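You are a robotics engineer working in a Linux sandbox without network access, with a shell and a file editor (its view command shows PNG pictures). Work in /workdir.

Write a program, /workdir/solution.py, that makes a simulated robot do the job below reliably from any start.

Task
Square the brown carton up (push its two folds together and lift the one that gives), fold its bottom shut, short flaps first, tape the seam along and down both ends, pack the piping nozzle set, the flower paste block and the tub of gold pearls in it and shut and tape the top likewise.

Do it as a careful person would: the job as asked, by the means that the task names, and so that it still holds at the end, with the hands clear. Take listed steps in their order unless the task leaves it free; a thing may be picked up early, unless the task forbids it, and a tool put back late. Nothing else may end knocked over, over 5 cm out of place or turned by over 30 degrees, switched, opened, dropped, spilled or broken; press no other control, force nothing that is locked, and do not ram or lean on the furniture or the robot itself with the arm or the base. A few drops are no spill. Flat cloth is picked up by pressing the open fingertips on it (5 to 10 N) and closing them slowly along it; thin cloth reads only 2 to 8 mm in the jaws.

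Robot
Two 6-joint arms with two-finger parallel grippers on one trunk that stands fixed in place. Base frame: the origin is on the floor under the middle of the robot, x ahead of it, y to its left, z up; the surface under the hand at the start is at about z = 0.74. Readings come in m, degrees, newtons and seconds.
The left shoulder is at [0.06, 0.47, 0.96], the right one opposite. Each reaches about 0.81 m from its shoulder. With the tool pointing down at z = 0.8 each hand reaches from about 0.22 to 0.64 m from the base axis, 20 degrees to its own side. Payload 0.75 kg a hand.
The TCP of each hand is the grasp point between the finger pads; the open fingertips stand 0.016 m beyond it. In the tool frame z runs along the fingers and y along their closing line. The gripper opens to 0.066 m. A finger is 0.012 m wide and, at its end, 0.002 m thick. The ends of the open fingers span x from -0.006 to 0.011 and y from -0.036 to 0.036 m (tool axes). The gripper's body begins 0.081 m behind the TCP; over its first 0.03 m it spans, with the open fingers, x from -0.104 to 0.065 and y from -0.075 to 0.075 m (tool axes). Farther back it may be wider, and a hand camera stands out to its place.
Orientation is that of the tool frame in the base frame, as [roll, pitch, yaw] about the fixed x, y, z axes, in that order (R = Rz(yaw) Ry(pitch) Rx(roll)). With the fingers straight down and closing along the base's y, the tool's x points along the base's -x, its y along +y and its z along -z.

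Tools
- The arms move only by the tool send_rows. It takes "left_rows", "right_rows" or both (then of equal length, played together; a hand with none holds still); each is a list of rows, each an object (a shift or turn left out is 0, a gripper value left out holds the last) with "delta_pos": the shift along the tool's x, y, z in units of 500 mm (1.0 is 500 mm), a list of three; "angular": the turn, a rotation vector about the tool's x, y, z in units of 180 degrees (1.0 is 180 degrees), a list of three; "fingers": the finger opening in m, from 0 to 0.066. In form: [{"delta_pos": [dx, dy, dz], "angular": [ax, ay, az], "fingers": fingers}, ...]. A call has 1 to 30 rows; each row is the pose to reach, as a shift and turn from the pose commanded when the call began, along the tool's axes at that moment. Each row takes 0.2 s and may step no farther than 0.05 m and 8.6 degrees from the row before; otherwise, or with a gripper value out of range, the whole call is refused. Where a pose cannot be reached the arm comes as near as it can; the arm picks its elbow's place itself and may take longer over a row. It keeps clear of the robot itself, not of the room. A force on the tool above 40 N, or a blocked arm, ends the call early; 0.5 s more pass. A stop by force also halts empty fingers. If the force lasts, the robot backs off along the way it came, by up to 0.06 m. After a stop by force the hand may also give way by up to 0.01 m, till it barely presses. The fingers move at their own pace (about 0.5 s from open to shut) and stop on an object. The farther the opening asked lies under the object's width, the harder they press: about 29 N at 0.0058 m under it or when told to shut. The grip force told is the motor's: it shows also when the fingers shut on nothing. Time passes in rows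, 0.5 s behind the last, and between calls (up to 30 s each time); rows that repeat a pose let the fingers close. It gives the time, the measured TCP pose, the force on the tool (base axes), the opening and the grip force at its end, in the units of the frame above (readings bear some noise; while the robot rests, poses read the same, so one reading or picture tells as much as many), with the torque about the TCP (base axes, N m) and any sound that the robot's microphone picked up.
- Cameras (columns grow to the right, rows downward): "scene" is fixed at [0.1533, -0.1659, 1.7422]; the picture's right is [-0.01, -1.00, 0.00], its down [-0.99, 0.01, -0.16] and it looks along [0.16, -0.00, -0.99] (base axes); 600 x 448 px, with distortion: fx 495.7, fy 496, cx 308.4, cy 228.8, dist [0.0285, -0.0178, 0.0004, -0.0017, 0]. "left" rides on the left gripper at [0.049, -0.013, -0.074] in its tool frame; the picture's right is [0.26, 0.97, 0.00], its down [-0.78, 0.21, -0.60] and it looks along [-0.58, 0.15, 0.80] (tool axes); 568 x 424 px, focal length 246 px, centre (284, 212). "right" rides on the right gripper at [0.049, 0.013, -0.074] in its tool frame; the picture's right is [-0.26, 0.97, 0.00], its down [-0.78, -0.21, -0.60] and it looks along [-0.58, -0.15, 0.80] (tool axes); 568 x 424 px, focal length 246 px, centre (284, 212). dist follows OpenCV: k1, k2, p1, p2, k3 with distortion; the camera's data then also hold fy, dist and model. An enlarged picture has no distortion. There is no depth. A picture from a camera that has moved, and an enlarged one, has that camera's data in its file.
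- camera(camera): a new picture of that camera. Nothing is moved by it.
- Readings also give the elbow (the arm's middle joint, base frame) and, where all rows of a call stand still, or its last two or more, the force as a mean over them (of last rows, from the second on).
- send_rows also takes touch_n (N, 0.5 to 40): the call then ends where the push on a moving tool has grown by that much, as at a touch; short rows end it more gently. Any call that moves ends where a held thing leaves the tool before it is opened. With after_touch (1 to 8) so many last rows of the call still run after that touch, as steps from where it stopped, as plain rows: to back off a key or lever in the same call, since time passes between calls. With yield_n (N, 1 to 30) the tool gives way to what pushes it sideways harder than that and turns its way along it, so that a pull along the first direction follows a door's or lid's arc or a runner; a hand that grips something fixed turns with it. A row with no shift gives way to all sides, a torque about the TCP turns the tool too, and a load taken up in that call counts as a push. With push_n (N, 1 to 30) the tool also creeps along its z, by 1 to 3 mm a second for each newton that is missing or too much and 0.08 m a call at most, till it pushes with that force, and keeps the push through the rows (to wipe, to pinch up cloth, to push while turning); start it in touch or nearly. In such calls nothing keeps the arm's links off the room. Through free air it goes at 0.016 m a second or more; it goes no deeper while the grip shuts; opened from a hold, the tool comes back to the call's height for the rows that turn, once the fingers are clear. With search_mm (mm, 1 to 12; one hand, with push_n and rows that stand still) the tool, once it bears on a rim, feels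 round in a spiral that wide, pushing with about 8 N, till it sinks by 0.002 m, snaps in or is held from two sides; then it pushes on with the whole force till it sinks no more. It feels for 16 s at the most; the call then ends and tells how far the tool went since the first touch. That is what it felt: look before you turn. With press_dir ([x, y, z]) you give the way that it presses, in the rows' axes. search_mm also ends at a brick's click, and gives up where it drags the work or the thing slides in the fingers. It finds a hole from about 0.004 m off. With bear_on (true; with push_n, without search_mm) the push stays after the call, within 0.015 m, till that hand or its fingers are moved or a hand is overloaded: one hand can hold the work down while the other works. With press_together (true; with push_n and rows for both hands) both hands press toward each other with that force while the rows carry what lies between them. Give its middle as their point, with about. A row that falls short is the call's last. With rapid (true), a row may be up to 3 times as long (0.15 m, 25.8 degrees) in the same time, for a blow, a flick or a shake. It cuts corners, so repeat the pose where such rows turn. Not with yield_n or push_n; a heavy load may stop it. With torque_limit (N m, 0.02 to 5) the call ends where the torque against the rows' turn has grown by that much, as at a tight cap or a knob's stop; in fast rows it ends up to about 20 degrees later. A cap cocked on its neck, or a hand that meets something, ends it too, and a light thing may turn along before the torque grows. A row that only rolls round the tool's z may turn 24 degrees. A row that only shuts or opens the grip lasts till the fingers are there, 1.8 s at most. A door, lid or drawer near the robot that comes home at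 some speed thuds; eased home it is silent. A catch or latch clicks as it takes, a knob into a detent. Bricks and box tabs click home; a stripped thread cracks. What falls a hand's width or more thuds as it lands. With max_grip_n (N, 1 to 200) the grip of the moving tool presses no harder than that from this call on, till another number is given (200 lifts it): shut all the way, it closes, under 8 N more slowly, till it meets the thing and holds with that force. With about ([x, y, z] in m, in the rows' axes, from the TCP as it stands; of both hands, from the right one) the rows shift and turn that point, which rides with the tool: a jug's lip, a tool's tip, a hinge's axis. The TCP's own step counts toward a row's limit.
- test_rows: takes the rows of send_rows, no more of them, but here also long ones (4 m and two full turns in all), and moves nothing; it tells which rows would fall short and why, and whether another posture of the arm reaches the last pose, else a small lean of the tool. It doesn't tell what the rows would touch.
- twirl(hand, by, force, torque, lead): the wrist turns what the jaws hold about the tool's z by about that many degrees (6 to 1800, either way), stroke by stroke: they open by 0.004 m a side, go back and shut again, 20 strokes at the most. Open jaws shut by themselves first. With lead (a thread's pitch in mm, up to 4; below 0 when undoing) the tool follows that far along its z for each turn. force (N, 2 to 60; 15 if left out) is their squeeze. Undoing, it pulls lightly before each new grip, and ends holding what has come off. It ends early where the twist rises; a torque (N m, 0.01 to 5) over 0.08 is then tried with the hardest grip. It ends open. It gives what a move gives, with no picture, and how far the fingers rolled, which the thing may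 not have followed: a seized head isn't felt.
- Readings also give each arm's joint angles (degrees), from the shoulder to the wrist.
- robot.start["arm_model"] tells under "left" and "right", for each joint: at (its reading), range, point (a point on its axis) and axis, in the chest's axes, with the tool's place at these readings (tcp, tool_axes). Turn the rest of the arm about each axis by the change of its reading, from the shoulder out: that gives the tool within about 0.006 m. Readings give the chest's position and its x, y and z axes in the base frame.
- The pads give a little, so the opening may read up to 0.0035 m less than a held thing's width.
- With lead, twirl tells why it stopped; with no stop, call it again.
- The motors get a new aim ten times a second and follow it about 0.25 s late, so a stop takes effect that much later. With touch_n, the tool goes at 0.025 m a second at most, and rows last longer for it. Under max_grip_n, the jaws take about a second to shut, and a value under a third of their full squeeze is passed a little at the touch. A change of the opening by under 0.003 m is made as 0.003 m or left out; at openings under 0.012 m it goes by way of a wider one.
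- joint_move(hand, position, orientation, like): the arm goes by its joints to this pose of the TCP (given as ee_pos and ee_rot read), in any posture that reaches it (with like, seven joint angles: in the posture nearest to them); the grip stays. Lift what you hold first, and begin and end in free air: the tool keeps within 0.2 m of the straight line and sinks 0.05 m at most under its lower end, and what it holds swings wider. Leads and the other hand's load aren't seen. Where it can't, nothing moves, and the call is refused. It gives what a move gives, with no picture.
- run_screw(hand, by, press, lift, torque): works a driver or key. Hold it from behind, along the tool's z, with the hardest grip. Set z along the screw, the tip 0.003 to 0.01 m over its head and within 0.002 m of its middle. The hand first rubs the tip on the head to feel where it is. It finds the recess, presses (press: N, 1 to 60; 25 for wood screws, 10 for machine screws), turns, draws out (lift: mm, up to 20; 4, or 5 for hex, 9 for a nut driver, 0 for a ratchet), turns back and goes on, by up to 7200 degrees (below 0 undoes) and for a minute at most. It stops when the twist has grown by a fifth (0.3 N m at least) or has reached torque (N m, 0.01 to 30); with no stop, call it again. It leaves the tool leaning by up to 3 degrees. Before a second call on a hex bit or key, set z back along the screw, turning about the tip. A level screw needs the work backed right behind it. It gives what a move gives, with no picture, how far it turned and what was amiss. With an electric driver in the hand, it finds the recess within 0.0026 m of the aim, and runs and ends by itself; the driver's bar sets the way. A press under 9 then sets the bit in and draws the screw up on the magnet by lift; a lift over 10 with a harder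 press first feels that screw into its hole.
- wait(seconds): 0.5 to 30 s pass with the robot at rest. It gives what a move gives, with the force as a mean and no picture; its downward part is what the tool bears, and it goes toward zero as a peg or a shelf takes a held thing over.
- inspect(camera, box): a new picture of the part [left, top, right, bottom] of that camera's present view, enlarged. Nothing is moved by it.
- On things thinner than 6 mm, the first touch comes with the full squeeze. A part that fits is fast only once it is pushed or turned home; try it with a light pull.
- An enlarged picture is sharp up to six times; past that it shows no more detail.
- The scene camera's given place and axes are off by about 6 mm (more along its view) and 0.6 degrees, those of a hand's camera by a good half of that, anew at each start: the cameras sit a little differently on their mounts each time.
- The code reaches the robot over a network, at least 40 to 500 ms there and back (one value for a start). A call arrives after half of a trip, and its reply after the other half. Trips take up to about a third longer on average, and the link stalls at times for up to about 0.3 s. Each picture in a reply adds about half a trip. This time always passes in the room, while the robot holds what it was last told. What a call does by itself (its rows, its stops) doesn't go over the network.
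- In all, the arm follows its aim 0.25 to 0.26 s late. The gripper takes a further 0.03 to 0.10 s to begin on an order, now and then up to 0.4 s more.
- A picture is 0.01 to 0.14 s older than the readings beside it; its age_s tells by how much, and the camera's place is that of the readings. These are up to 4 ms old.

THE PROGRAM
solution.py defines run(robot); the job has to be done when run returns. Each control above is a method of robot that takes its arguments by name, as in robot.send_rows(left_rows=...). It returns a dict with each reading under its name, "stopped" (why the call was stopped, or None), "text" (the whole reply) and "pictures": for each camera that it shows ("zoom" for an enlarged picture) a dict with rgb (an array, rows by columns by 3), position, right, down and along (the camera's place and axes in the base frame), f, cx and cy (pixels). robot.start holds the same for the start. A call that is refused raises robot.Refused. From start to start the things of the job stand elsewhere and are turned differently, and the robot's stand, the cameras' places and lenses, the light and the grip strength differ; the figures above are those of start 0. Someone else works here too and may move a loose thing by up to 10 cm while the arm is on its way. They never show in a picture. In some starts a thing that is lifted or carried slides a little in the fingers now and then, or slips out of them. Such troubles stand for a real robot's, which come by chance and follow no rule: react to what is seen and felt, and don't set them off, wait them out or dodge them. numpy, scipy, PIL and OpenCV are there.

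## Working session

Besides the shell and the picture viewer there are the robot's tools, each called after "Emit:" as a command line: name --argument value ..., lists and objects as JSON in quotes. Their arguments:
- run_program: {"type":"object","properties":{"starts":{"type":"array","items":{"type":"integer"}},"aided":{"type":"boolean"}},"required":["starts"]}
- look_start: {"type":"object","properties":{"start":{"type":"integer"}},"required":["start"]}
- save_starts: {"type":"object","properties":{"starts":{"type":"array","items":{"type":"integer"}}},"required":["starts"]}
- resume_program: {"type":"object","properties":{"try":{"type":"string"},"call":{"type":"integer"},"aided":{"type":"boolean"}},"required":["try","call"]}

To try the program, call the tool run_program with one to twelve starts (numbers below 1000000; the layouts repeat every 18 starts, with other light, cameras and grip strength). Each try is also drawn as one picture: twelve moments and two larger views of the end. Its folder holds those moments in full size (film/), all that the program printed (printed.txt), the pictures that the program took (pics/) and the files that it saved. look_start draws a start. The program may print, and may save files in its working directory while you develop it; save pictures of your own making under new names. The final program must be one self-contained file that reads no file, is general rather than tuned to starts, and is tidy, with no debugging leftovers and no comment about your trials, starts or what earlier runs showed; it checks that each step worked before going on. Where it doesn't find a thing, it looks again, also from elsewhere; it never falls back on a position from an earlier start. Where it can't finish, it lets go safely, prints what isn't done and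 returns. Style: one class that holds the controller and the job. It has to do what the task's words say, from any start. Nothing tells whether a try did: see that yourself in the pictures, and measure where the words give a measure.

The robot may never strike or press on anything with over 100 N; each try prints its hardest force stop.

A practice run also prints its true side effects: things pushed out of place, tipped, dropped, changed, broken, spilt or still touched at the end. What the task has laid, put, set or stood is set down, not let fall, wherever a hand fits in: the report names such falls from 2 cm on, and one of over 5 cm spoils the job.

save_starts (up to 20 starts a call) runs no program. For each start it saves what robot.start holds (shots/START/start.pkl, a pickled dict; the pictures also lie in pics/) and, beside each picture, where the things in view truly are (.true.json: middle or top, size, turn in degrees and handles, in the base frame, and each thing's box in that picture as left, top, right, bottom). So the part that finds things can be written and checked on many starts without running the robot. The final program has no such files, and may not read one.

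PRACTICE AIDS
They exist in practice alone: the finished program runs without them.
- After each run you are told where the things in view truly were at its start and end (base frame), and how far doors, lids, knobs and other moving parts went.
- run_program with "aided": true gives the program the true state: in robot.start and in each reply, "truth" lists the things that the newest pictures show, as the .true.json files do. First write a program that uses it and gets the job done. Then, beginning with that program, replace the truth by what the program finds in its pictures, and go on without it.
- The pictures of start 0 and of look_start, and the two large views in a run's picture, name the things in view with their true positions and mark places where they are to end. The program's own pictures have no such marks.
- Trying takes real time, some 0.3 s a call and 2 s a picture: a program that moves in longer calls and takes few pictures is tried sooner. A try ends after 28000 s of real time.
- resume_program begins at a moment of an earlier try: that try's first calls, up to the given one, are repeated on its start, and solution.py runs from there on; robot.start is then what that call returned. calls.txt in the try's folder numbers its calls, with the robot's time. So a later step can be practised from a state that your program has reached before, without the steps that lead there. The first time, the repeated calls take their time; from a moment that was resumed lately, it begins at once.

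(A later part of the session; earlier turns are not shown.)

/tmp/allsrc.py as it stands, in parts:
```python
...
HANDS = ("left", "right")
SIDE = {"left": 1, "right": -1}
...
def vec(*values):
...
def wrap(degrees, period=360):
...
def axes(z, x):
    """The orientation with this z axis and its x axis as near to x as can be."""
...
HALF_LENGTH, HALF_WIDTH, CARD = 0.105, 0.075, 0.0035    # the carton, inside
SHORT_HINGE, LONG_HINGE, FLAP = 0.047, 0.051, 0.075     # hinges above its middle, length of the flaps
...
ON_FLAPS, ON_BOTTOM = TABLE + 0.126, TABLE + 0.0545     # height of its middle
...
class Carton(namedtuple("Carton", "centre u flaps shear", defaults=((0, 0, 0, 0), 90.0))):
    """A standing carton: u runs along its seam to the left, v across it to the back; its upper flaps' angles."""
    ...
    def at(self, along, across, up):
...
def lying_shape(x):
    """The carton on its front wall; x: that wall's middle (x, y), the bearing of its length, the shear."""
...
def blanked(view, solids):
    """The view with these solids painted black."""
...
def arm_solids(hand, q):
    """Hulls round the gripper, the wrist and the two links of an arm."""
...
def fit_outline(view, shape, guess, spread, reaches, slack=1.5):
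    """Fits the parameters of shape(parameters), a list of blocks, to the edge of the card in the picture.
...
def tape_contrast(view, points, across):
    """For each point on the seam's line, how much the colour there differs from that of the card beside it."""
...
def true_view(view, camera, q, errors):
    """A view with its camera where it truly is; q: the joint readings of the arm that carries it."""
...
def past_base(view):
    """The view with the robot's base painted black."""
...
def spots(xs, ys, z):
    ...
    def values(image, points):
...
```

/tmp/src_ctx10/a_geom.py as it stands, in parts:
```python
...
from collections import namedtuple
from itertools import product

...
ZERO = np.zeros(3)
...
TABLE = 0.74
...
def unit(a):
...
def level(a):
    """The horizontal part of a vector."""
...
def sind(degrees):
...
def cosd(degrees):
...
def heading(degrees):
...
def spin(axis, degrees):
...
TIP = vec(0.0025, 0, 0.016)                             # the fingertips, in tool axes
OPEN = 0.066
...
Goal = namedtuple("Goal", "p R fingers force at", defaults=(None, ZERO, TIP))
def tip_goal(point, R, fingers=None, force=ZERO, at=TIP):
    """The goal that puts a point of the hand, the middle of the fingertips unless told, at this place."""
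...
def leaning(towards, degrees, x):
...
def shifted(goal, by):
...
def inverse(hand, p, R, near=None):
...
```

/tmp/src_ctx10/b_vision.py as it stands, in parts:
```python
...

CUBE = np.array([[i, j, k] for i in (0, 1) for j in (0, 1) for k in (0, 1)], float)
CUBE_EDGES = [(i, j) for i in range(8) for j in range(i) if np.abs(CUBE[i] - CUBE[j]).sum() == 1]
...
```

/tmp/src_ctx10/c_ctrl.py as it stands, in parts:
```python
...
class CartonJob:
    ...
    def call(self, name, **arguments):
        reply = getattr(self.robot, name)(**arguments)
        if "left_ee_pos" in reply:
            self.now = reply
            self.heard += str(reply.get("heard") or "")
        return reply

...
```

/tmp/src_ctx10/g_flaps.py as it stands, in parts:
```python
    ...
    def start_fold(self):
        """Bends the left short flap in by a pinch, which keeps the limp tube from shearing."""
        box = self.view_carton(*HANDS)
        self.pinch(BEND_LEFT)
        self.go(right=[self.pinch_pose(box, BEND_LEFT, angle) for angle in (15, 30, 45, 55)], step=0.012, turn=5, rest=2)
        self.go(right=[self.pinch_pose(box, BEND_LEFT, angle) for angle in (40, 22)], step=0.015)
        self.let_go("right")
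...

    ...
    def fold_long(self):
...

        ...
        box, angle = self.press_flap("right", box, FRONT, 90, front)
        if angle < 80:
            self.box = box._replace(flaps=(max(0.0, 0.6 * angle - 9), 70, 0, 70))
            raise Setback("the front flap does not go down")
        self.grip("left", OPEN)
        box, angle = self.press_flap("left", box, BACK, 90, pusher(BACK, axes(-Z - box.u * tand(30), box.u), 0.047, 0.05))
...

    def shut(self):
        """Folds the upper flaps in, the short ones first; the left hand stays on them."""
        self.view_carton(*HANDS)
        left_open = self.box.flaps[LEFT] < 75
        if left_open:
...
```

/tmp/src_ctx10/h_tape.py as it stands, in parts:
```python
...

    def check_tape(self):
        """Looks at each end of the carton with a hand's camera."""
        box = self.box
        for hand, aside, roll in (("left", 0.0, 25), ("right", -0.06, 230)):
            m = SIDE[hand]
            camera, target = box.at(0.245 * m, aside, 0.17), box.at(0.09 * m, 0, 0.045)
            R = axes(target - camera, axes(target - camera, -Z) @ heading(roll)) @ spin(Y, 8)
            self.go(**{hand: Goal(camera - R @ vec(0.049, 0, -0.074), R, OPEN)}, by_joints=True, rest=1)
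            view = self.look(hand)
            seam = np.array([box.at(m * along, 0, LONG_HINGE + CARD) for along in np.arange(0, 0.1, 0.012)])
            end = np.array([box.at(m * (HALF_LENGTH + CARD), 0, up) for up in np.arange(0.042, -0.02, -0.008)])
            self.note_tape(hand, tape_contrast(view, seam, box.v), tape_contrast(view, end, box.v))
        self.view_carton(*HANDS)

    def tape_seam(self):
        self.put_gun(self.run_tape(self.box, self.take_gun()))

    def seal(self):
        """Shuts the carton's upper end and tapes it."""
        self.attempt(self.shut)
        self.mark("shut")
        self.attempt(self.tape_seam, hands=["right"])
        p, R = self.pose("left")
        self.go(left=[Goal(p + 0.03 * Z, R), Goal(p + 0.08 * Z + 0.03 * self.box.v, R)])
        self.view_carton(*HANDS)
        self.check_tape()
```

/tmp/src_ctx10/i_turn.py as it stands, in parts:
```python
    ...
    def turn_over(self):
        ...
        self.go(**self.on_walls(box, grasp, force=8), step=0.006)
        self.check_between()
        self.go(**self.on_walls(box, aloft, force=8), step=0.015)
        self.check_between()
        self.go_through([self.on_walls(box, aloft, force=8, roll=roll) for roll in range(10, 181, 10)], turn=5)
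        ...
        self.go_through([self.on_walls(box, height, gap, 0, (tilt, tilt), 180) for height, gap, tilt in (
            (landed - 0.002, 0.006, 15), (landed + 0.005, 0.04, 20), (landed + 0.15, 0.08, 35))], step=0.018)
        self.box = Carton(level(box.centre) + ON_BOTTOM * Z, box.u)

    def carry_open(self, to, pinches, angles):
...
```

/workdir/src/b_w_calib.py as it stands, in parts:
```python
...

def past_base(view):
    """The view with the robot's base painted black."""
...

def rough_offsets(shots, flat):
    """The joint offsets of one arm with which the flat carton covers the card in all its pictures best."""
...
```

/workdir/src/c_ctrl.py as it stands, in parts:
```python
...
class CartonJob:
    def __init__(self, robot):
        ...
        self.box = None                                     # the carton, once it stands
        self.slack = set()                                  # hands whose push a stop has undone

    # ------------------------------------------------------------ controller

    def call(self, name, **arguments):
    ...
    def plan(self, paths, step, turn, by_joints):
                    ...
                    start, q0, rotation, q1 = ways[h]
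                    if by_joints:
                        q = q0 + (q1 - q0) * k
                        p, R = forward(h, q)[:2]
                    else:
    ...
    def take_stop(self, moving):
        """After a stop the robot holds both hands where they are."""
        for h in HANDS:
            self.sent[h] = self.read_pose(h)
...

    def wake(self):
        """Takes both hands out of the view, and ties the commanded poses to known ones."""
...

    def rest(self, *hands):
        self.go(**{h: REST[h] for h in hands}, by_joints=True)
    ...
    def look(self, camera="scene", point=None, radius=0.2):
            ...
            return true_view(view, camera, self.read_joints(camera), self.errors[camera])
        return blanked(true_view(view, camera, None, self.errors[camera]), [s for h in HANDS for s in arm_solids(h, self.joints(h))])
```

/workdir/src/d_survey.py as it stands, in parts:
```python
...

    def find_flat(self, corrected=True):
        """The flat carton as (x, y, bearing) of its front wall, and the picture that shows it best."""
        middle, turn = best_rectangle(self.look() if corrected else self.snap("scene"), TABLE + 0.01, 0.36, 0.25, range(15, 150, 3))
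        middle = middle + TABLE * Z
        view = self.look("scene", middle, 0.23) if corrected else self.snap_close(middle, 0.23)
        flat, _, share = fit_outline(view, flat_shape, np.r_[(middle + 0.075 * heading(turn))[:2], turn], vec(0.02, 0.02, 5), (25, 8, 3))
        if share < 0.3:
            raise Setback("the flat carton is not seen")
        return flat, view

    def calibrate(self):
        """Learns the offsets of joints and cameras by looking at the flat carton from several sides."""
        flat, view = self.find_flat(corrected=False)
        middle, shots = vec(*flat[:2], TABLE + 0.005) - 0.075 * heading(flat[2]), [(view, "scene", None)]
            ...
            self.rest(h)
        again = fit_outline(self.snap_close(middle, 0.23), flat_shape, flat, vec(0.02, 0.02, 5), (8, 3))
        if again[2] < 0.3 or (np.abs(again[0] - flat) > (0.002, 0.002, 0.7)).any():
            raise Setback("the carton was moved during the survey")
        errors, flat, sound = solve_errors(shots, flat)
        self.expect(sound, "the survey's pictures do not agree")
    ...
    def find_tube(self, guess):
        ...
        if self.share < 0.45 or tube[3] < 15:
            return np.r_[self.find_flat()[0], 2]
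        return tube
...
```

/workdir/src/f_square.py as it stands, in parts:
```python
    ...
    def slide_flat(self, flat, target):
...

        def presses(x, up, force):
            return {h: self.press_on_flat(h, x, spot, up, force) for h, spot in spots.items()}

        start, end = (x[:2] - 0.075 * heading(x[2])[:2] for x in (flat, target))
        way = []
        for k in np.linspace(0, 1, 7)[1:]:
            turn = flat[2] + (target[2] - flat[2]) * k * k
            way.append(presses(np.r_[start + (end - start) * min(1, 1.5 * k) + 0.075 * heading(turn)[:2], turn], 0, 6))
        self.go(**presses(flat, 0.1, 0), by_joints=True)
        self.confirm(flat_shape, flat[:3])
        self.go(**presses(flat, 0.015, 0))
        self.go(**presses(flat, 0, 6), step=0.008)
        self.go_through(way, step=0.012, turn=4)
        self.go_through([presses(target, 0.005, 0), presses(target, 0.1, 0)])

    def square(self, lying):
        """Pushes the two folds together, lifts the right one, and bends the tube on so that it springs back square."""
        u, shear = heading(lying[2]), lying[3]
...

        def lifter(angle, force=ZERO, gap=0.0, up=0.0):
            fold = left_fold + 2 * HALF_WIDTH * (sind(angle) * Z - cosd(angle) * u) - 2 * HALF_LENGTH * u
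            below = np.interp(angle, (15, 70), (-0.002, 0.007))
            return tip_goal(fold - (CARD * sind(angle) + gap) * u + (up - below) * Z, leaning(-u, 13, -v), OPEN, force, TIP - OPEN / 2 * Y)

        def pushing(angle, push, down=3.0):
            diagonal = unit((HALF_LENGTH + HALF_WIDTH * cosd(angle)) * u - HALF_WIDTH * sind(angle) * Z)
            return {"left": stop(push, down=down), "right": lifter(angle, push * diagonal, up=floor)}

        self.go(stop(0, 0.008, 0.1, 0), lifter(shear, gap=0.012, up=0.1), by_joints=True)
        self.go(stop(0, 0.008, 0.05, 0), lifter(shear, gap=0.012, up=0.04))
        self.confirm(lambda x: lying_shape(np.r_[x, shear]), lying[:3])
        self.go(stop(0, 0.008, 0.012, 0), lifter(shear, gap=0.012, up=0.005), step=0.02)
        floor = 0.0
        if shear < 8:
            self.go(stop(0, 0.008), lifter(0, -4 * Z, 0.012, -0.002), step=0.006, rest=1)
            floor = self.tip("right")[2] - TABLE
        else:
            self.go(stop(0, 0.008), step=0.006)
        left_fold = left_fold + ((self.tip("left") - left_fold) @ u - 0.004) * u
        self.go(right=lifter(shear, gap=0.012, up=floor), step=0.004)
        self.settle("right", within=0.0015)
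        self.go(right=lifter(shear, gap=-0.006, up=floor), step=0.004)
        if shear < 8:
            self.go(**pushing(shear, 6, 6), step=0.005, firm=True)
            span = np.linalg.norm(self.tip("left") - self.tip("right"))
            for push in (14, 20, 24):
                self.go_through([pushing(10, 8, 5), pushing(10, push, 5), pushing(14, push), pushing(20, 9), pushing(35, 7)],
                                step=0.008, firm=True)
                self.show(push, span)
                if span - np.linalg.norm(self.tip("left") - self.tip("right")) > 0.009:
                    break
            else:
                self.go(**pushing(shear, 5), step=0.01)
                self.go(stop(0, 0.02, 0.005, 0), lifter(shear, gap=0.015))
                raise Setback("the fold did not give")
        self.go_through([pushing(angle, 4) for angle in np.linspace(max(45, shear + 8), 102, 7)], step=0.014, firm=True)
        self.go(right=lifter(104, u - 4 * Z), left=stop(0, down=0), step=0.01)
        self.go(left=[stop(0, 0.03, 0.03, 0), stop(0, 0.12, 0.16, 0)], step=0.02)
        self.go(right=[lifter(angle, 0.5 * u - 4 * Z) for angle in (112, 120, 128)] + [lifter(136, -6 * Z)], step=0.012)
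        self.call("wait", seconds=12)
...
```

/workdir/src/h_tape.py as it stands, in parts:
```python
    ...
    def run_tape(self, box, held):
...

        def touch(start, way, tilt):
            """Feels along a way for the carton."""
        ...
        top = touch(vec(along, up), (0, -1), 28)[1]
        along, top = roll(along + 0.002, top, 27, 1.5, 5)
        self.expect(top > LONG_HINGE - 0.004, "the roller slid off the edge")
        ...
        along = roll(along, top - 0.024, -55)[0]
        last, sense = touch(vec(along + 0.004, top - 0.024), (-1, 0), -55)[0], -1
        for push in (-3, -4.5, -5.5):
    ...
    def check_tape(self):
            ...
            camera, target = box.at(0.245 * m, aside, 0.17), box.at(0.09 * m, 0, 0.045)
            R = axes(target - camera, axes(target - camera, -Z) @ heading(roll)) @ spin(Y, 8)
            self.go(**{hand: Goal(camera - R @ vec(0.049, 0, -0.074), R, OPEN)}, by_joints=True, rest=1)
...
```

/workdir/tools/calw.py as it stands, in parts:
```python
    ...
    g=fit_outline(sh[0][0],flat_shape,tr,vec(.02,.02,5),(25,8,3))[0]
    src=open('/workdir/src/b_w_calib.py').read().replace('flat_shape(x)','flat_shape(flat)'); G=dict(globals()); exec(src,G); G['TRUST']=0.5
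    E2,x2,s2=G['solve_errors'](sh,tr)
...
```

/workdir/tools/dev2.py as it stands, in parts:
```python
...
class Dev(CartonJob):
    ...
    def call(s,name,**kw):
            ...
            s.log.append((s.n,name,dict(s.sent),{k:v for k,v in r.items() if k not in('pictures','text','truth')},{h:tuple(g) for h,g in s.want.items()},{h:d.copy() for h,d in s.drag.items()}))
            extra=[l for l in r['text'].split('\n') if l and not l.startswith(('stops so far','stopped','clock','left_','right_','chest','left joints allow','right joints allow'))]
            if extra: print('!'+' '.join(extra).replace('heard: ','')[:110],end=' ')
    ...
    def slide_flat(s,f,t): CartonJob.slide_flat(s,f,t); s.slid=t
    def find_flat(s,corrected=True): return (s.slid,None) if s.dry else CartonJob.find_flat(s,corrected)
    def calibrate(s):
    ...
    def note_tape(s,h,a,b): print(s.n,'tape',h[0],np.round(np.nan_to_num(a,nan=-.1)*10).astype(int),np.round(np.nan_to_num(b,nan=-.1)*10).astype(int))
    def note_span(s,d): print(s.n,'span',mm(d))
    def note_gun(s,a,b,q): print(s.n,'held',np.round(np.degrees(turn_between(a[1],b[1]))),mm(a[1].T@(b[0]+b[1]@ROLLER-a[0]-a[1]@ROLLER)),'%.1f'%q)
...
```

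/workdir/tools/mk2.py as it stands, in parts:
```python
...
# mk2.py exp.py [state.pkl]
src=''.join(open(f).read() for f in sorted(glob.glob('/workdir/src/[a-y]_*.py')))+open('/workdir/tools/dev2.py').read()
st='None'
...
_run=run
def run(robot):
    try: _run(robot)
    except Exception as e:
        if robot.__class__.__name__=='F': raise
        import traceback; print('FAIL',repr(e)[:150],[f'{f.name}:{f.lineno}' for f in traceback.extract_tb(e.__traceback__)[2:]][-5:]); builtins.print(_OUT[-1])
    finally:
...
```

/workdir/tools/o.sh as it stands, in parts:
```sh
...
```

```bash
cd /workdir && cat tools/lg2.py; python3 tools/lg2.py 057_start8 88 93 | cut -c1-250; python3 tools/lg2.py 057_start8 101 107 | cut -c1-250; ls runs/057_start8/pics | grep png | tr '\n' ' '; ls runs/057_start8/film
```

```text
exec(open('/workdir/tools/env2.py').read())
run,a,b=sys.argv[1],int(sys.argv[2]),int(sys.argv[3]); hs=[h for h in HANDS if len(sys.argv)<5 or h[0] in sys.argv[4]]
st=sorted(glob.glob(f'/workdir/runs/{run}/state_*.pkl')); E=pickle.load(open(st[0],'rb'))['errors'] if st else {h:np.zeros(12) for h in HANDS}
for l in loadlog(run):
    if a<=l[0]<=b and l[1] not in('camera','inspect'):
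        o=''
        for h in hs:
            q=np.radians(np.delete(l[3][h+'_joint angles'],2))+E[h][:6]; p,R=forward(h,q)[:2]; g=l[4][h]
            o+=f" | p{mm(p)} e{mm(p-g[0])} a{np.round(np.degrees(R@turn_between(g[1],R))).astype(int)} F{np.round(l[3][h+'_contact_force']).astype(int)} o{l[3][h+'_opening']*1e3:.1f} g{l[3][h+'_finger_force']:.0f} q{np.round(np.degrees(q)).astype(int)}"
        print(l[0],'t%.0f'%l[3]['clock'],o,(l[3]['stopped'] or '')[:40])
88 t183  | p[356  -4 863] e[-4  0  0] a[0 0 0] F[-4  7  1] o0.0 g22 q[58 36 77  0 50 90] | p[ 279 -251  862] e[ 0 -1 -2] a[0 0 0] F[0 1 3] o0.0 g22 q[ 45   4 126   0  50  89] 
90 t185  | p[357  -5 780] e[-3 -1  2] a[0 0 0] F[ 0 -3  2] o0.0 g22 q[58 44 80  0 40 90] | p[ 277 -250  779] e[-1  1  0] a[0 0 0] F[1 1 2] o0.0 g22 q[ 45  17 130   0  33  90] 
91 t186  | p[358  -2 766] e[-2  1  3] a[0 0 0] F[-1  3 14] o0.0 g22 q[58 45 80  0 38 90] | p[ 276 -251  768] e[-2 -1  4] a[0 0 0] F[-6 -6 36] o0.0 g22 q[ 45  19 130   0  31  90] 
92 t188  | p[360  -2 768] e[ 33 -34   4] a[-12  -7   1] F[ 1 -1  0] o0.0 g22 q[57 45 80  1 38 89] | p[ 277 -250  769] e[-94 -29   5] a[0 1 6] F[2 2 0] o0.0 g0 q[ 45  19 129   1  32  89] stopped in row 2 (right hand): the force
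93 t189  | p[359  -6 776] e[ 0 -4  8] a[-1 -1  0] F[ 4 -6 -4] o65.9 g0 q[58 44 80  0 38 90] | p[ 279 -251  771] e[1 0 2] a[0 0 0] F[-3 -4  3] o65.6 g0 q[ 45  19 129   1  33  89] 
101 t204  | p[346  22 871] e[-3 -2  7] a[-1 -1 -1] F[-5  6  0] o0.0 g22 q[57 34 77  0 59 90] | p[ 262 -215  867] e[-1  0  3] a[ 1 -1  0] F[1 2 2] o0.0 g22 q[ 52   5 123   0  51  90] 
103 t206  | p[349  19 788] e[ 0 -5  9] a[-1 -1  0] F[ 1 -2  3] o0.0 g22 q[57 42 79  0 49 90] | p[ 262 -213  781] e[0 2 2] a[ 1 -1  0] F[0 1 3] o0.0 g22 q[ 52  18 126   0  35  90] 
104 t207  | p[346  23 769] e[-2 -2  5] a[0 0 0] F[1 0 7] o0.0 g22 q[57 44 80  0 47 90] | p[ 262 -214  768] e[-1  0  4] a[0 0 0] F[-3 -4 19] o0.0 g22 q[ 52  21 126   0  33  90] 
105 t210  | p[331  34 768] e[5 2 4] a[ 0 -1  1] F[ 3 -1  4] o0.0 g22 q[58 44 80 -1 52 90] | p[ 321 -217  769] e[-5  5  5] a[0 0 1] F[-8 -4 16] o0.0 g22 q[ 44  25 118   0  37  89] 
106 t212  | p[327  28 872] e[ 0 -4  8] a[-1 -1  0] F[ 0  0 -3] o0.0 g22 q[59 34 76  0 65 90] | p[ 327 -222  867] e[0 0 3] a[ 0 -1  0] F[-1 -1 -4] o0.0 g22 q[ 43  11 114   0  54  90] 
107 t216  | p[ 270  499 1078] e[ 0 -1 -2] a[-1 -1  0] F[5 1 3] o0.0 g22 q[ -9 -28 114   1  94  -9] | p[ 216 -621 1118] e[-4 -1 -2] a[ 0 -1  0] F[ 0  0 -4] o0.0 g22 q[-45 -26 104   1 102  -6] 
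000_left.png 000_right.png 000_scene.png 003_scene.png 004_zoom.png 007_left.png 011_left.png 014_left.png 017_left.png 022_right.png 026_right.png 029_right.png 032_right.png 034_zoom.png 035_scene.png 036_scene.png 037_zoom.png 038_scene.png 039_zoom.png 040_scene.png 041_zoom.png 042_scene.png 043_zoom.png 047_left.png 061_left.png 076_left.png 079_scene.png 080_zoom.png 097_right.png 105_zoom.png 106_scene.png 107_zoom.png 109_zoom.png 120_zoom.png 121_scene.png 122_zoom.png 124_zoom.png 131_scene.png 132_zoom.png 135_zoom.png 144_scene.png 146_scene.png 148_scene.png 157_zoom.png 158_scene.png 159_zoom.png 162_zoom.png 171_scene.png 180_zoom.png 182_zoom.png 191_zoom.png 194_zoom.png 196_zoom.png 205_zoom.png 207_zoom.png 211_zoom.png 232_zoom.png 234_zoom.png 241_zoom.png 260_zoom.png 266_zoom.png 268_zoom.png 273_zoom.png 300_zoom.png 304_right.png 312_right.png 313_zoom.png 325_scene.png 340_scene.png 349_scene.png 362_scene.png 367_scene.png 373_right.png 380_zoom.png 382_left.png 384_right.png 386_zoom.png 00_0s.png
01_36s.png
02_71s.png
03_111s.png
04_160s.png
05_210s.png
06_262s.png
07_340s.png
08_468s.png
09_565s.png
10_616s.png
11_667s.png
```

```bash
cd /workdir && python3 - <<'E'
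exec(open('/workdir/tools/env2.py').read())
st=pickle.load(open('runs/057_start8/state_1.pkl','rb')); E=st['errors']
S={l[0]:(l,f) for l,f in shots('057_start8')}
ims=[]
for n in (87,89,102):
    l,f=S[n]; v=true_view(loadview(f),'scene',None,E['scene'])
    v=past_base(blanked(v,[s for h in HANDS for s in arm_solids(h,np.radians(np.delete(l[4][h+'_joint angles'],2))+E[h][:6])]))
    t=next(t for t in l[3] if t['name']=='brown carton'); tr=np.r_[t['centre'][:2],wrap(t['yaw']+180)]
    x,m,share=fit_outline(v,flat_shape,tr,vec(.02,.02,5),(25,8,3),2.5); print(n,tr,x,share)
    ims.append(draw(v,m[1],k=1))
save(ims,3)
E
```

```text
87 [ 0.318 -0.072 61.   ] [ 0.326  -0.0703 60.4081] 0.75
89 [ 0.318 -0.072 61.   ] [ 0.3255 -0.0708 60.3213] 0.9859154929577465
102 [ 0.316 -0.046 70.   ] [ 0.3233 -0.045  69.2388] 0.9672131147540983
```

```bash
cd /workdir && tools/o.sh 057_start3 'MARK 2shut' 'tape_seam' | cut -c1-1300; echo; tools/o.sh 057_start8 'MARK 2shut' | cut -c1-3000
```

```text
MARK 2shut 209 t426|211 hover tape [0 1 0] 2.0|217 held [0 5 1] [6 5 -20] 2.1|218 held [1 -0 -0] [1 1 1] 2.0||220 T30/0/0 -136,4>-139,0,3 -132,4>-133,0,4 -128,4>-130,-1,3 -124,4>-127,-1,4 -120,4>-126,-1,3 !rip |225 T30/3/0 -126,4>-124,-3,6o21.7 |226 T30/4.5/0 -126,4>-123,-4,7o21.7 |227 T30/5.5/0 -126,4>-123,-4,6o22.0 TRUE [-119 2 13] th29 dw [1 1 1] box [1 -5 0] -1 -126,18>-123,-6,15o22.4 -126,29>-126,-6,21o23.1 !rip -126,40>-124,-6,40o23.1 !rip -126,51>-72,-2,74o22.0 |233 T30/3.5/0 -126,82>-95,-1,93o21.7 -126,87>-100,0,97o21.7 -126,92>-100,0,100o21.7 -126,97>-100,1,107o21.7 -126,102>-100,1,113o21.7 tape_seam: the roller does not get over the edge|

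MARK 2shut 265 t529|268 hover tape [6 -5 0] 2.0|275 held [0 16 1] [-3 2 -54] 2.2|276 held [1 -1 -0] [2 -1 6] 2.0||278 T30/0/0 -136,4>-137,1,9 -132,4>-133,1,9 -128,4>-130,0,10 -124,4>-126,0,9 -120,4>-122,0,8 -116,4>-119,0,9 -112,4>-118,0,9 |285 T30/3/0 -118,4>-116,-2,11o21.9 !rip |286 T30/4.5/0 -118,4>-115,-3,12o22.1 |287 T30/5.5/0 -118,4>-115,-4,9o22.7 TRUE [-118 -6 8] th29 dw [-3 0 0] box [7 -10 0] 2 !rip -118,18>-116,-5,21o23.2 -118,29>-114,-5,36o23.2 !rip -118,40>-114,-7,47o23.2 |292 T30/3.5/0 -118,55>-84,-4,81o22.1 |293 T28/0/0 -84,81>-85,0,86 -84,82>-85,-2,87 -84,78>-86,-2,83 -84,74>-84,-1,79 -84,70>-84,0,78 -84,66>-84,0,73 -84,62>-84,1,71 -84,58>-83,0,69 |301 T27/1.5/5 -82,69>-81,-7,68o21.9 !rip |302 T24/2/8 -77,68>-74,-9,65o21.9 TRUE [-78 -6 64] th24 dw [0 0 -1] box [9 -11 0] 2 !rip, rip |304 T10/2/8 -40,65>-32,-10,64o21.9 |305 T10/0/8 -40,64>-37,-9,63 !rip |308 T2/1.5/8 -5,64>2,-11,64o21.9 !rip, rip |309 T-7/1.5/8 30,64>38,-7,64o21.9 !rip |310 T-14/1.5/8 60,64>69,-7,63o21.9 !rip |311 T-22/1.5/8 85,63>95,-5,63o21.9 TRUE [91 3 64] th-20 dw [-1 0 0] box [9 -11 0] 2 |313 T-38/0.5/6 92,63>100,-3,62o21.9 |314 T-55/0.5/6 99,62>105,-2,59o21.9 |315 T-55/0/5.5 106,59>107,-1,60 112,59>124,-4,50 118,53>128,-3,41 |318 T-55/0/0 128,35>129,-1,40 129,35>127,-1,32 125,35>126,0,41 121,35>124,0,39 |322 T-55/-3/0 124,33>121,-4,40o21.9 |323 T-55/-4.5/0 124,33>121,-5,39o22.1 !rip |324 T-55/-5.5/0 124,33>121,-4,37o22.7 TRUE [122 4 35] th-52 dw [-2 0 -2] box [8 -11 0] 2 !rip 124,21>120,-7,26o23.2 124,9>118,-6,20o23.2 !rip 124,-5>117,-6,9o23.2 |329 T-45/-4.5/0 124,-5>116,-6,8o23.0 TRUE [123 2 6] th-46 dw [-3 0 -2] box [2 -5 0] 6 !snap |331 T-38/-4.5/0 124,-5>118,-7,8o23.0 336 held [-1 1 -0] [5 2 -9] 2.5|342 box [333 -61] g56 err [9 3 0] -0.2 sh90/91 [90 90 90 90] s0.92 BB90 FB90 LB90 RB94|344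 tape l [5 5 5 5 5 5 5 5 4] [20 18 -1 -1 -1 -1 -1 -1]|346 tape r [6 6 6 6 6 -1 -1 -1 -1] [-1 -1 -1 23 21 18 0 0]|348 box [334 -61] g56 err [9 3 0] -0.2 sh90/91 [90 90 90 90] s0.92 BB90 FB90 LB90 RB94|MARK 3 348 t667|
```

```bash
cd /workdir
python3 - <<'E'
def sub(f,a,b,n=1):
    s=open('/workdir/src/'+f).read(); assert s.count(a)>=1,(f,a); assert n is None or s.count(a)==n,(f,a,s.count(a)); open('/workdir/src/'+f,'w').write(s.replace(a,b))
open('/workdir/tools/ed.py','w').write('''def sub(f,a,b,n=1):
    s=open('/workdir/'+f if '/' in f else '/workdir/src/'+f).read(); assert s.count(a)>=1,(f,a); assert n is None or s.count(a)==n,(f,a,s.count(a)); open('/workdir/'+f if '/' in f else '/workdir/src/'+f,'w').write(s.replace(a,b))
def between(f,a,b,new):
    p='/workdir/'+f if '/' in f else '/workdir/src/'+f; s=open(p).read(); assert s.count(a)==1,(f,a,s.count(a)); i=s.index(a); j=len(s) if b is None else s.index(b,i); open(p,'w').write(s[:i]+new+s[j:])
''')
exec(open('/workdir/tools/ed.py').read())
s=open('src/b_w_calib.py').read(); i=s.index('def past_base'); j=s.index('def rough_offsets'); pb=s[i:j]
open('src/b_w_calib.py','w').write(s[:i]+s[j:])
sub('b_vision.py','CUBE = np.array',pb+'CUBE = np.array')
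sub('a_geom.py','from itertools import product','from itertools import cycle, product')
sub('c_ctrl.py','''        return blanked(true_view(view, camera, None, self.errors[camera]), [s for h in HANDS for s in arm_solids(h, self.joints(h))])''',
'''        view = past_base(true_view(view, camera, None, self.errors[camera]))
        return blanked(view, [solid for h in HANDS for solid in arm_solids(h, self.joints(h))])''')
sub('c_ctrl.py','''        self.slack = set()                                  # hands whose push a stop has undone
''','''        self.slack = set()                                  # hands whose push a stop has undone
        self.astray = set(HANDS)                            # hands whose commanded pose is not exactly known
        self.fold_heights = cycle((0.009, 0.0072, 0.0105))  # where a fingertip tries to push the flat carton's fold
''')
sub('c_ctrl.py','''        """After a stop the robot holds both hands where they are."""
''','''        """After a stop the robot holds both hands about where they are."""
        self.astray = set(HANDS)
''')
sub('c_ctrl.py','''        if by_joints:
            self.trim.update({h: np.zeros(6) for h in paths})
''','''        for h in paths if by_joints else ():
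            self.trim[h] = np.zeros(6)
            if h in self.astray:
                self.tie(h, *self.sent[h], self.read_joints(h))
''')
between('c_ctrl.py','    def wake(self)','    def rest(self','''    def feel(self, way, reach, **goals):
        """Leads hands to their goals and on along a way, till each meets something. Returns how far each has got."""
        lags, got = {h: [] for h in goals}, {}
        for ahead in np.arange(0, reach, 0.0035):
            seeking = [h for h in goals if h not in got]
            self.go(**{h: shifted(goals[h], ahead * way) for h in seeking}, step=0.007 if ahead else 0.015)
            for h in seeking:
                gone = (self.tip(h) - goals[h].p - goals[h].R @ goals[h].at) @ way
                lags[h].append(ahead - gone)
                if lags[h][-1] > min(lags[h]) + 0.0042:
                    got[h] = gone
            if len(got) == len(goals):
                return got
        raise Setback("the hand meets nothing where it should")

    def tie(self, hand, p, R, q):
        """Commands a pose outright; the rows that follow then count from a known one."""
        try:
            reply = self.call("joint_move", hand=hand, position=p.tolist(), like=np.insert(np.degrees(q), 2, 0).tolist(),
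                              orientation=Rotation.from_matrix(R).as_euler("xyz", degrees=True).tolist())
        except self.robot.Refused:
            return
        if reply["stopped"]:
            self.take_stop([hand])
        else:
            self.sent[hand] = p, R
            self.astray.discard(hand)

    def wake(self):
        """Takes both hands out of the view."""
        for h, (p, R, *_) in REST.items():
            self.tie(h, p, R, inverse(h, p, R))
            self.want[h], self.model[h] = Goal(*self.pose(h)), self.joints(h)

''')
sub('d_survey.py','''self.look() if corrected else self.snap("scene"), TABLE''','''self.look(), TABLE''')
sub('d_survey.py','''        view = self.look("scene", middle, 0.23) if corrected else self.snap_close(middle, 0.23)
        flat, _, share = fit_outline(view, flat_shape, np.r_[(middle + 0.075 * heading(turn))[:2], turn], vec(0.02, 0.02, 5), (25, 8, 3))
        if share < 0.3:
            raise Setback("the flat carton is not seen")
        return flat, view
''','''        view = self.look("scene", middle, 0.23)
        flat, _, share = fit_outline(view, flat_shape, np.r_[(middle + 0.075 * heading(turn))[:2], turn], vec(0.02, 0.02, 5), (25, 8, 3))
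        self.expect(share > 0.3, "the flat carton is not seen")
        return flat, view
''')
sub('d_survey.py','def find_flat(self, corrected=True)','def find_flat(self)')
sub('d_survey.py','self.find_flat(corrected=False)','self.find_flat()')
sub('d_survey.py','''        again = fit_outline(self.snap_close(middle, 0.23), flat_shape, flat, vec(0.02, 0.02, 5), (8, 3))
        if again[2] < 0.3 or (np.abs(again[0] - flat) > (0.002, 0.002, 0.7)).any():
            raise Setback("the carton was moved during the survey")
''','''        again, _, share = fit_outline(self.look("scene", middle, 0.23), flat_shape, flat, vec(0.02, 0.02, 5), (8, 3))
        self.expect(share > 0.3 and (np.abs(again - flat) < (0.002, 0.002, 0.7)).all(), "the carton was moved during the survey")
''')
sub('tools/dev2.py','def find_flat(s,corrected=True): return (s.slid,None) if s.dry else CartonJob.find_flat(s,corrected)','def find_flat(s): return (s.slid,None) if s.dry else CartonJob.find_flat(s)')
# slide
between('f_square.py','        def presses(x, up, force):','    def square(self','''        def presses(x, up, force):
            return {h: self.press_on_flat(h, x, spot, up + level_of[h], force) for h, spot in spots.items()}

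        level_of = dict.fromkeys(spots, 0.0)
        self.go(**presses(flat, 0.1, 0), by_joints=True)
        self.confirm(flat_shape, flat[:3])
        self.go(**presses(flat, 0.025, 0))
        level_of = {h: 0.01 - gone for h, gone in self.feel(-Z, 0.035, **presses(flat, 0.01, 0)).items()}
        start, end = (x[:2] - 0.075 * heading(x[2])[:2] for x in (flat, target))
        way = []
        for k in np.linspace(0, 1, 7):
            turn = flat[2] + (target[2] - flat[2]) * k * k
            way.append(presses(np.r_[start + (end - start) * min(1, 1.5 * k) + 0.075 * heading(turn)[:2], turn], 0, 6))
        self.go_through(way, step=0.012, turn=4)
        self.go_through([presses(target, 0.005, 0), presses(target, 0.1, 0)])

''')
between('f_square.py','        def lifter(angle','        self.go_through([pushing(angle, 4)','''        def lifter(angle, force=ZERO, gap=0.0, up=0.0):
            fold = left_fold + 2 * HALF_WIDTH * (sind(angle) * Z - cosd(angle) * u) - 2 * HALF_LENGTH * u
            up += np.interp(angle, (15, 70), (height - 2 * HALF_WIDTH * sind(2), -0.007))
            return tip_goal(fold - (CARD * sind(angle) + gap) * u + up * Z, leaning(-u, 13, -v), OPEN, force, TIP - OPEN / 2 * Y)

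        def pushing(angle, push, down=3.0):
            diagonal = unit((HALF_LENGTH + HALF_WIDTH * cosd(angle)) * u - HALF_WIDTH * sind(angle) * Z)
            return {"left": stop(push, down=down), "right": lifter(angle, push * diagonal, up=floor)}

        def span():
            return np.linalg.norm(self.tip("left") - self.tip("right"))

        height = next(self.fold_heights)
        self.go(stop(0, 0.014, 0.1, 0), lifter(shear, gap=0.018, up=0.1), by_joints=True)
        self.go(stop(0, 0.014, 0.05, 0), lifter(shear, gap=0.018, up=0.04))
        self.confirm(lambda x: lying_shape(np.r_[x, shear]), lying[:3])
        self.feel(-Z, 0.035, left=stop(0, 0.014, 0.01, 0), **({"right": lifter(2, gap=0.018)} if shear < 8 else {}))
        floor = self.tip("right")[2] - TABLE if shear < 8 else 0.0
        left_fold = level(left_fold + ((self.tip("left") - left_fold) @ u - 0.004) * u) + self.tip("left")[2] * Z
        floor += TABLE - left_fold[2]
        self.go(left=stop(0))
        raised = 0.0
        for gap in np.arange(0.028, -0.007, -0.0055):
            self.go(right=lifter(shear, gap=gap, up=floor + raised), step=0.006)
            raised += 0.8 * (self.want["right"].p[2] - raised - self.pose("right")[0][2])
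            self.note_glide(raised, self.tip("right")[2] - left_fold[2] - floor)
        floor += raised
        if shear < 8:
            self.go(**pushing(shear, 6, 6), step=0.005, firm=True)
            flat = span()
            self.expect(flat > 0.356, "the finger slid over the fold")
            for push in (13, 19):
                self.go_through([pushing(6, 8, 5), pushing(7, push, 5), pushing(14, push), pushing(20, 9), pushing(35, 7)],
                                step=0.008, firm=True)
                self.show(push, flat)
                if span() < flat - 0.009:
                    break
            else:
                self.go(**pushing(shear, 5), step=0.01)
                self.go(stop(0, 0.02, 0.005, 0), lifter(shear, gap=0.015))
                raise Setback("the fold did not give")
''')
# tape
between('h_tape.py','        def touch(start, way, tilt):','        along, top = roll(along + 0.002','''        def touch(along, up, tilt, way):
            """Feels along a way for the carton. Returns how far that was."""
            return self.feel(way, 0.06, right=roller(along, up, tilt))["right"]

        wall, top = HALF_LENGTH + CARD + 0.012, LONG_HINGE + CARD + 0.012
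        sense, shut = 0, self.opening("right")
        self.go(right=roller(-0.14, 0.085, 24), by_joints=True, turn=6, rest=1)
        self.check_handle()
        held = self.gauge_gun(self.gauge_gun(held), upright=True)
        shut = self.opening("right")
        self.go(right=[roller(-wall - 0.02, 0.04, 28), roller(-wall - 0.02, 0.004, 30)], step=0.015)
        first, sense = touch(-wall - 0.016, 0.004, 30, box.u) - wall - 0.016, 1
        for push in (3, 4.5, 5.5):
            along, up = roll(first, 0.004, 30, push)
        climb = [along]
        for aim in np.arange(0.018, top + 0.04, 0.008):
            along, up = roll(first, aim, 30, 5.5 if up < top - 0.034 else 3.5)
            if along > np.median(climb) + 0.011:
                break
            climb.append(along)
        else:
            raise Setback("the roller does not get over the edge")
        along, sense = np.clip(along, np.median(climb) + 0.03, np.median(climb) + 0.04), 0
        up = max(up, top + 0.008)
        top = up - touch(along, up, 28, -Z)
''')
sub('h_tape.py','''        last, sense = touch(vec(along + 0.004, top - 0.024), (-1, 0), -55)[0], -1''','''        last, sense = along - touch(along, top - 0.024, -55, -box.u), -1''')
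sub('h_tape.py','spin(Y, 8)','spin(Y, 17)')
sub('tools/dev2.py',"    def note_span(","    def note_glide(s,a,b): print('%.1f/%.1f'%(a*1e3,b*1e3),end=' ')\n    def feel(s,way,reach,**g):\n        if s.dry: s.go(**{h:shifted(x,0.012*way) for h,x in g.items()}); return {h:0.012 for h in g}\n        r=CartonJob.feel(s,way,reach,**g); print(s.n,'felt',*[mm(x) for x in r.values()],end=' '); return r\n    def note_span(")
sub('tools/dev2.py',"extra=[l for l in r['text']","if name=='joint_move' and s.n>2: print('tie',kw['hand'][0],end=' ')\n            extra=[l for l in r['text']")
E
sed -n '/    def square(/,/    def stand_up/p' src/f_square.py | sed -n 18,36p
```

```text
        def span():
            return np.linalg.norm(self.tip("left") - self.tip("right"))

        height = next(self.fold_heights)
        self.go(stop(0, 0.014, 0.1, 0), lifter(shear, gap=0.018, up=0.1), by_joints=True)
        self.go(stop(0, 0.014, 0.05, 0), lifter(shear, gap=0.018, up=0.04))
        self.confirm(lambda x: lying_shape(np.r_[x, shear]), lying[:3])
        self.feel(-Z, 0.035, left=stop(0, 0.014, 0.01, 0), **({"right": lifter(2, gap=0.018)} if shear < 8 else {}))
        floor = self.tip("right")[2] - TABLE if shear < 8 else 0.0
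        left_fold = level(left_fold + ((self.tip("left") - left_fold) @ u - 0.004) * u) + self.tip("left")[2] * Z
        floor += TABLE - left_fold[2]
        self.go(left=stop(0))
        raised = 0.0
        for gap in np.arange(0.028, -0.007, -0.0055):
            self.go(right=lifter(shear, gap=gap, up=floor + raised), step=0.006)
            raised += 0.8 * (self.want["right"].p[2] - raised - self.pose("right")[0][2])
            self.note_glide(raised, self.tip("right")[2] - left_fold[2] - floor)
        floor += raised
        if shear < 8:
```

```bash
cd /workdir; grep -l -i "slip" runs/*/printed.txt runs/*/*.txt 2>/dev/null | head; ls runs/056_start10 | head -30; tools/o.sh 056_start10 'MARK 3 ' 'MARK 5 ' | cut -c1-2000
```

```text
calls.txt
film
film.png
log.pkl
out.txt
pics
printed.txt
solution.py
state_1.pkl
state_1tube.pkl
state_2.pkl
state_2shut.pkl
state_3.pkl
state_4.pkl
state_5.pkl
state_5shut.pkl
state_6.pkl
state_7.pkl
MARK 3 328 t613|330 box [356 -32] g87 err [4 8 0] -0.0 sh92/92 [90 90 90 90] s0.76 BB90 FB90 LB90 RB95|332 conf [0 0 0] 0.73 0.78|337 box [346 -9] g89 err [4 7 0] 0.5 sh92/92 [90 90 90 90] s0.69 BB90 FB90 LB90 RB95|339 conf [0 0 0] 0.70 0.68|342 span 155|343 span 154|345 span 154|MARK 4 348 t650|350 box [338 -4] g89 err [3 7 1] -0.5 sh88/92 [1 0 9 0] s0.51 BB90 FB90 RB92|352 conf [-3 9 6] 0.00 0.00|360 box [331 54] g47 err [3 8 2] 0.4 sh87/92 [-15 2 -13 -1] s0.77 BT-14 FB90 FT-14 LB90 RB92|362 box [330 54] g47 err [2 8 2] 0.4 sh86/92 [-15 2 -13 -1] s0.75 BT-14 FB90 FT-14 LB90 RB92|365 hover pipi [-3 7 0] 2.6|370 conf [0 0 0] 0.84 0.78|378 box [332 53] g47 err [4 7 2] 0.4 sh87/92 [-15 2 -13 0] s0.76 BT-14 FB90 FT-14 LB90 RB90|381 hover flow [-6 10 1] 2.2|384 hover flow [-5 10 1] 2.3|389 conf [0 0 0] 0.76 0.74|397 box [331 53] g47 err [3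 8 2] 0.4 sh87/92 [-15 2 -13 -1] s0.72 BT-14 FB90 FT-14 LB90 RB90|400 hover tub [-3 9 0] 2.1|405 conf [0 0 0] 0.75 0.76|MARK 5 410 t779|
```

```bash
cd /workdir && python3 - <<'E'
exec(open('/workdir/tools/ed.py').read())
sub('c_ctrl.py','''        reply = getattr(self.robot, name)(**arguments)
        if "left_ee_pos" in reply:''','''        try:
            reply = getattr(self.robot, name)(**arguments)
        except self.robot.Refused as refusal:
            return {"stopped": f"refused: {refusal}"}
        if "left_ee_pos" in reply:''')
between('c_ctrl.py','''        try:
            reply = self.call("joint_move"''','    def wake(','''        if self.call("joint_move", hand=hand, position=p.tolist(), like=np.insert(np.degrees(q), 2, 0).tolist(),
                     orientation=Rotation.from_matrix(R).as_euler("xyz", degrees=True).tolist())["stopped"]:
            self.take_stop([hand])
        else:
            self.sent[hand] = p, R
            self.astray.discard(hand)

''')
between('h_tape.py','    def check_tape(self)',None,'''    def check_tape(self):
        """Looks at each end of the carton with a hand's camera."""
        box, taped = self.box, []
        for hand, aside, roll in (("left", 0.0, 25), ("right", -0.06, 230)):
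            m = SIDE[hand]
            camera, target = box.at(0.245 * m, aside, 0.17), box.at(0.09 * m, 0, 0.045)
            R = axes(target - camera, axes(target - camera, -Z) @ heading(roll)) @ spin(Y, 17)
            self.go(**{hand: Goal(camera - R @ vec(0.049, 0, -0.074), R, OPEN)}, by_joints=True, rest=1)
            view = self.look(hand)
            seam = np.array([box.at(m * along, 0, LONG_HINGE + CARD) for along in np.arange(0, 0.1, 0.012)])
            end = np.array([box.at(m * (HALF_LENGTH + CARD), 0, up) for up in np.arange(0.042, -0.02, -0.008)])
            self.note_tape(hand, tape_contrast(view, seam, box.v), tape_contrast(view, end, box.v))
            taped += [np.mean(tape_contrast(view, points, box.v) < 0.15) < 0.4 for points in (seam, end[:4])]
        self.view_carton(*HANDS)
        self.expect(all(taped), "the tape does not cover the seam and both ends")

    def lift_off(self):
        """Takes the left hand off the shut flaps."""
        if self.want["left"].force.any():
            p, R = self.pose("left")
            self.go(left=[Goal(p + 0.03 * Z, R), Goal(p + 0.08 * Z + 0.03 * self.box.v, R)])
        self.view_carton(*HANDS)

    def tape_seam(self):
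        if self.opening("left") < OPEN / 2 or not self.want["left"].force.any():
            self.lift_off()
            self.press_shut()
        self.put_gun(self.run_tape(self.view_carton("right"), self.take_gun()))
        self.lift_off()
        self.check_tape()

    def seal(self):
        """Shuts the carton's upper end and tapes it."""
        self.attempt(self.shut)
        self.mark("shut")
        self.attempt(self.tape_seam, hands=["right"])
''')
sub('g_flaps.py','''        if angle < 80:
            raise Setback("the back flap does not go down")
''','''        if angle < 80:
            self.box = box._replace(flaps=(49, 85, max(0.0, 0.6 * angle - 9), 85))
            raise Setback("the back flap does not go down")
''')
between('g_flaps.py','    def shut(self)','        left_open =','''    def press_shut(self):
        """Brings the left hand down astride the seam, on long flaps that have been folded before."""
        hold = self.hold_down(self.box, False)
        self.go(left=shifted(hold._replace(force=ZERO), 0.08 * Z), by_joints=True)
        self.go(left=[shifted(hold._replace(force=ZERO), 0.015 * Z), hold], step=0.01, rest=1)
        self.expect(self.pose("left")[0][2] < hold.p[2] + 0.012, "the long flaps do not go down")
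        self.box = self.box._replace(flaps=(90,) * 4)

    def shut(self):
        """Folds the upper flaps in, the short ones first; the left hand stays on them."""
        self.view_carton(*HANDS)
        if min(self.box.flaps) > 30:
            return self.press_shut()
''')
sub('i_turn.py','''        box = self.view_carton(*HANDS)
        for _ in range(2):''','''        box = self.view_carton(*HANDS)
        if box.centre[2] == ON_BOTTOM:
            return
        for _ in range(2):''')
sub('i_turn.py','''        self.check_between()
        self.go(**self.on_walls(box, landed + 0.02''','''        self.check_between()
        self.box = Carton(level(box.centre) + ON_BOTTOM * Z, box.u)
        self.go(**self.on_walls(box, landed + 0.02''')
sub('i_turn.py','''step=0.018)
        self.box = Carton(level(box.centre) + ON_BOTTOM * Z, box.u)
''','''step=0.018)
        self.view_carton(*HANDS)
''')
s=open('src/j_job.py').read()
s=s.rstrip('\n')+'''

    def run(self):
        steps = self.steps()
        for done, (_, step) in enumerate(steps):
            try:
                step()
            except Setback as setback:
                print(f"Giving up, as {setback}. Not done: {'; '.join(what for what, _ in steps[done:])}.")
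                break
        self.back_off(*HANDS)
'''
open('src/j_job.py','w').write(s)
open('src/z_run.py','w').write('''

def run(robot):
    CartonJob(robot).run()
''')
E
python3 tools/mk2.py x/all.py && for n in 0 8; do python3 tools/dry2.py start $n; done
```

```text
dry ok, calls to 398 sim s 932
dry ok, calls to 397 sim s 919>>> 51 ['square:1321'] {'l table': -6}
>>> 52 ['square:1324'] {'l table': -6}
>>> 53 ['square:1324'] {'l table': -6}
>>> 54 ['square:1324'] {'l table': -6}
>>> 55 ['square:1324'] {'l table': -6}
>>> 56 ['square:1324'] {'l table': -6}
>>> 57 ['square:1324'] {'l table': -6}
>>> 58 ['square:1324'] {'l table': -6}
>>> 69 ['stand_up:1360'] {'l plate': 10}
>>> 101 ['fold_short:1474'] {'arms': 19}
>>> 122 ['fold_short:1474'] {'arms': 20}
>>> 287 ['fold_short:1474'] {'arms': 17}
>>> 308 ['fold_short:1474'] {'arms': 17}
>>> 15 ['pick:1173'] {'l plate': 6}
>>> 16 ['grip:967'] {'l plate': 6}
>>> 51 ['square:1321'] {'l table': -6}
>>> 52 ['square:1324'] {'l table': -6}
>>> 53 ['square:1324'] {'l table': -6}
>>> 54 ['square:1324'] {'l table': -6}
>>> 55 ['square:1324'] {'l table': -6}
>>> 56 ['square:1324'] {'l table': -6}
>>> 57 ['square:1324'] {'l table': -6}
>>> 58 ['square:1324'] {'l table': -6}
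>>> 69 ['stand_up:1360'] {'l plate': 10}
>>> 101 ['fold_short:1474'] {'arms': 20}
>>> 122 ['fold_short:1474'] {'arms': 19}
>>> 287 ['fold_short:1474'] {'arms': 17}
>>> 308 ['fold_short:1474'] {'arms': 17}
```

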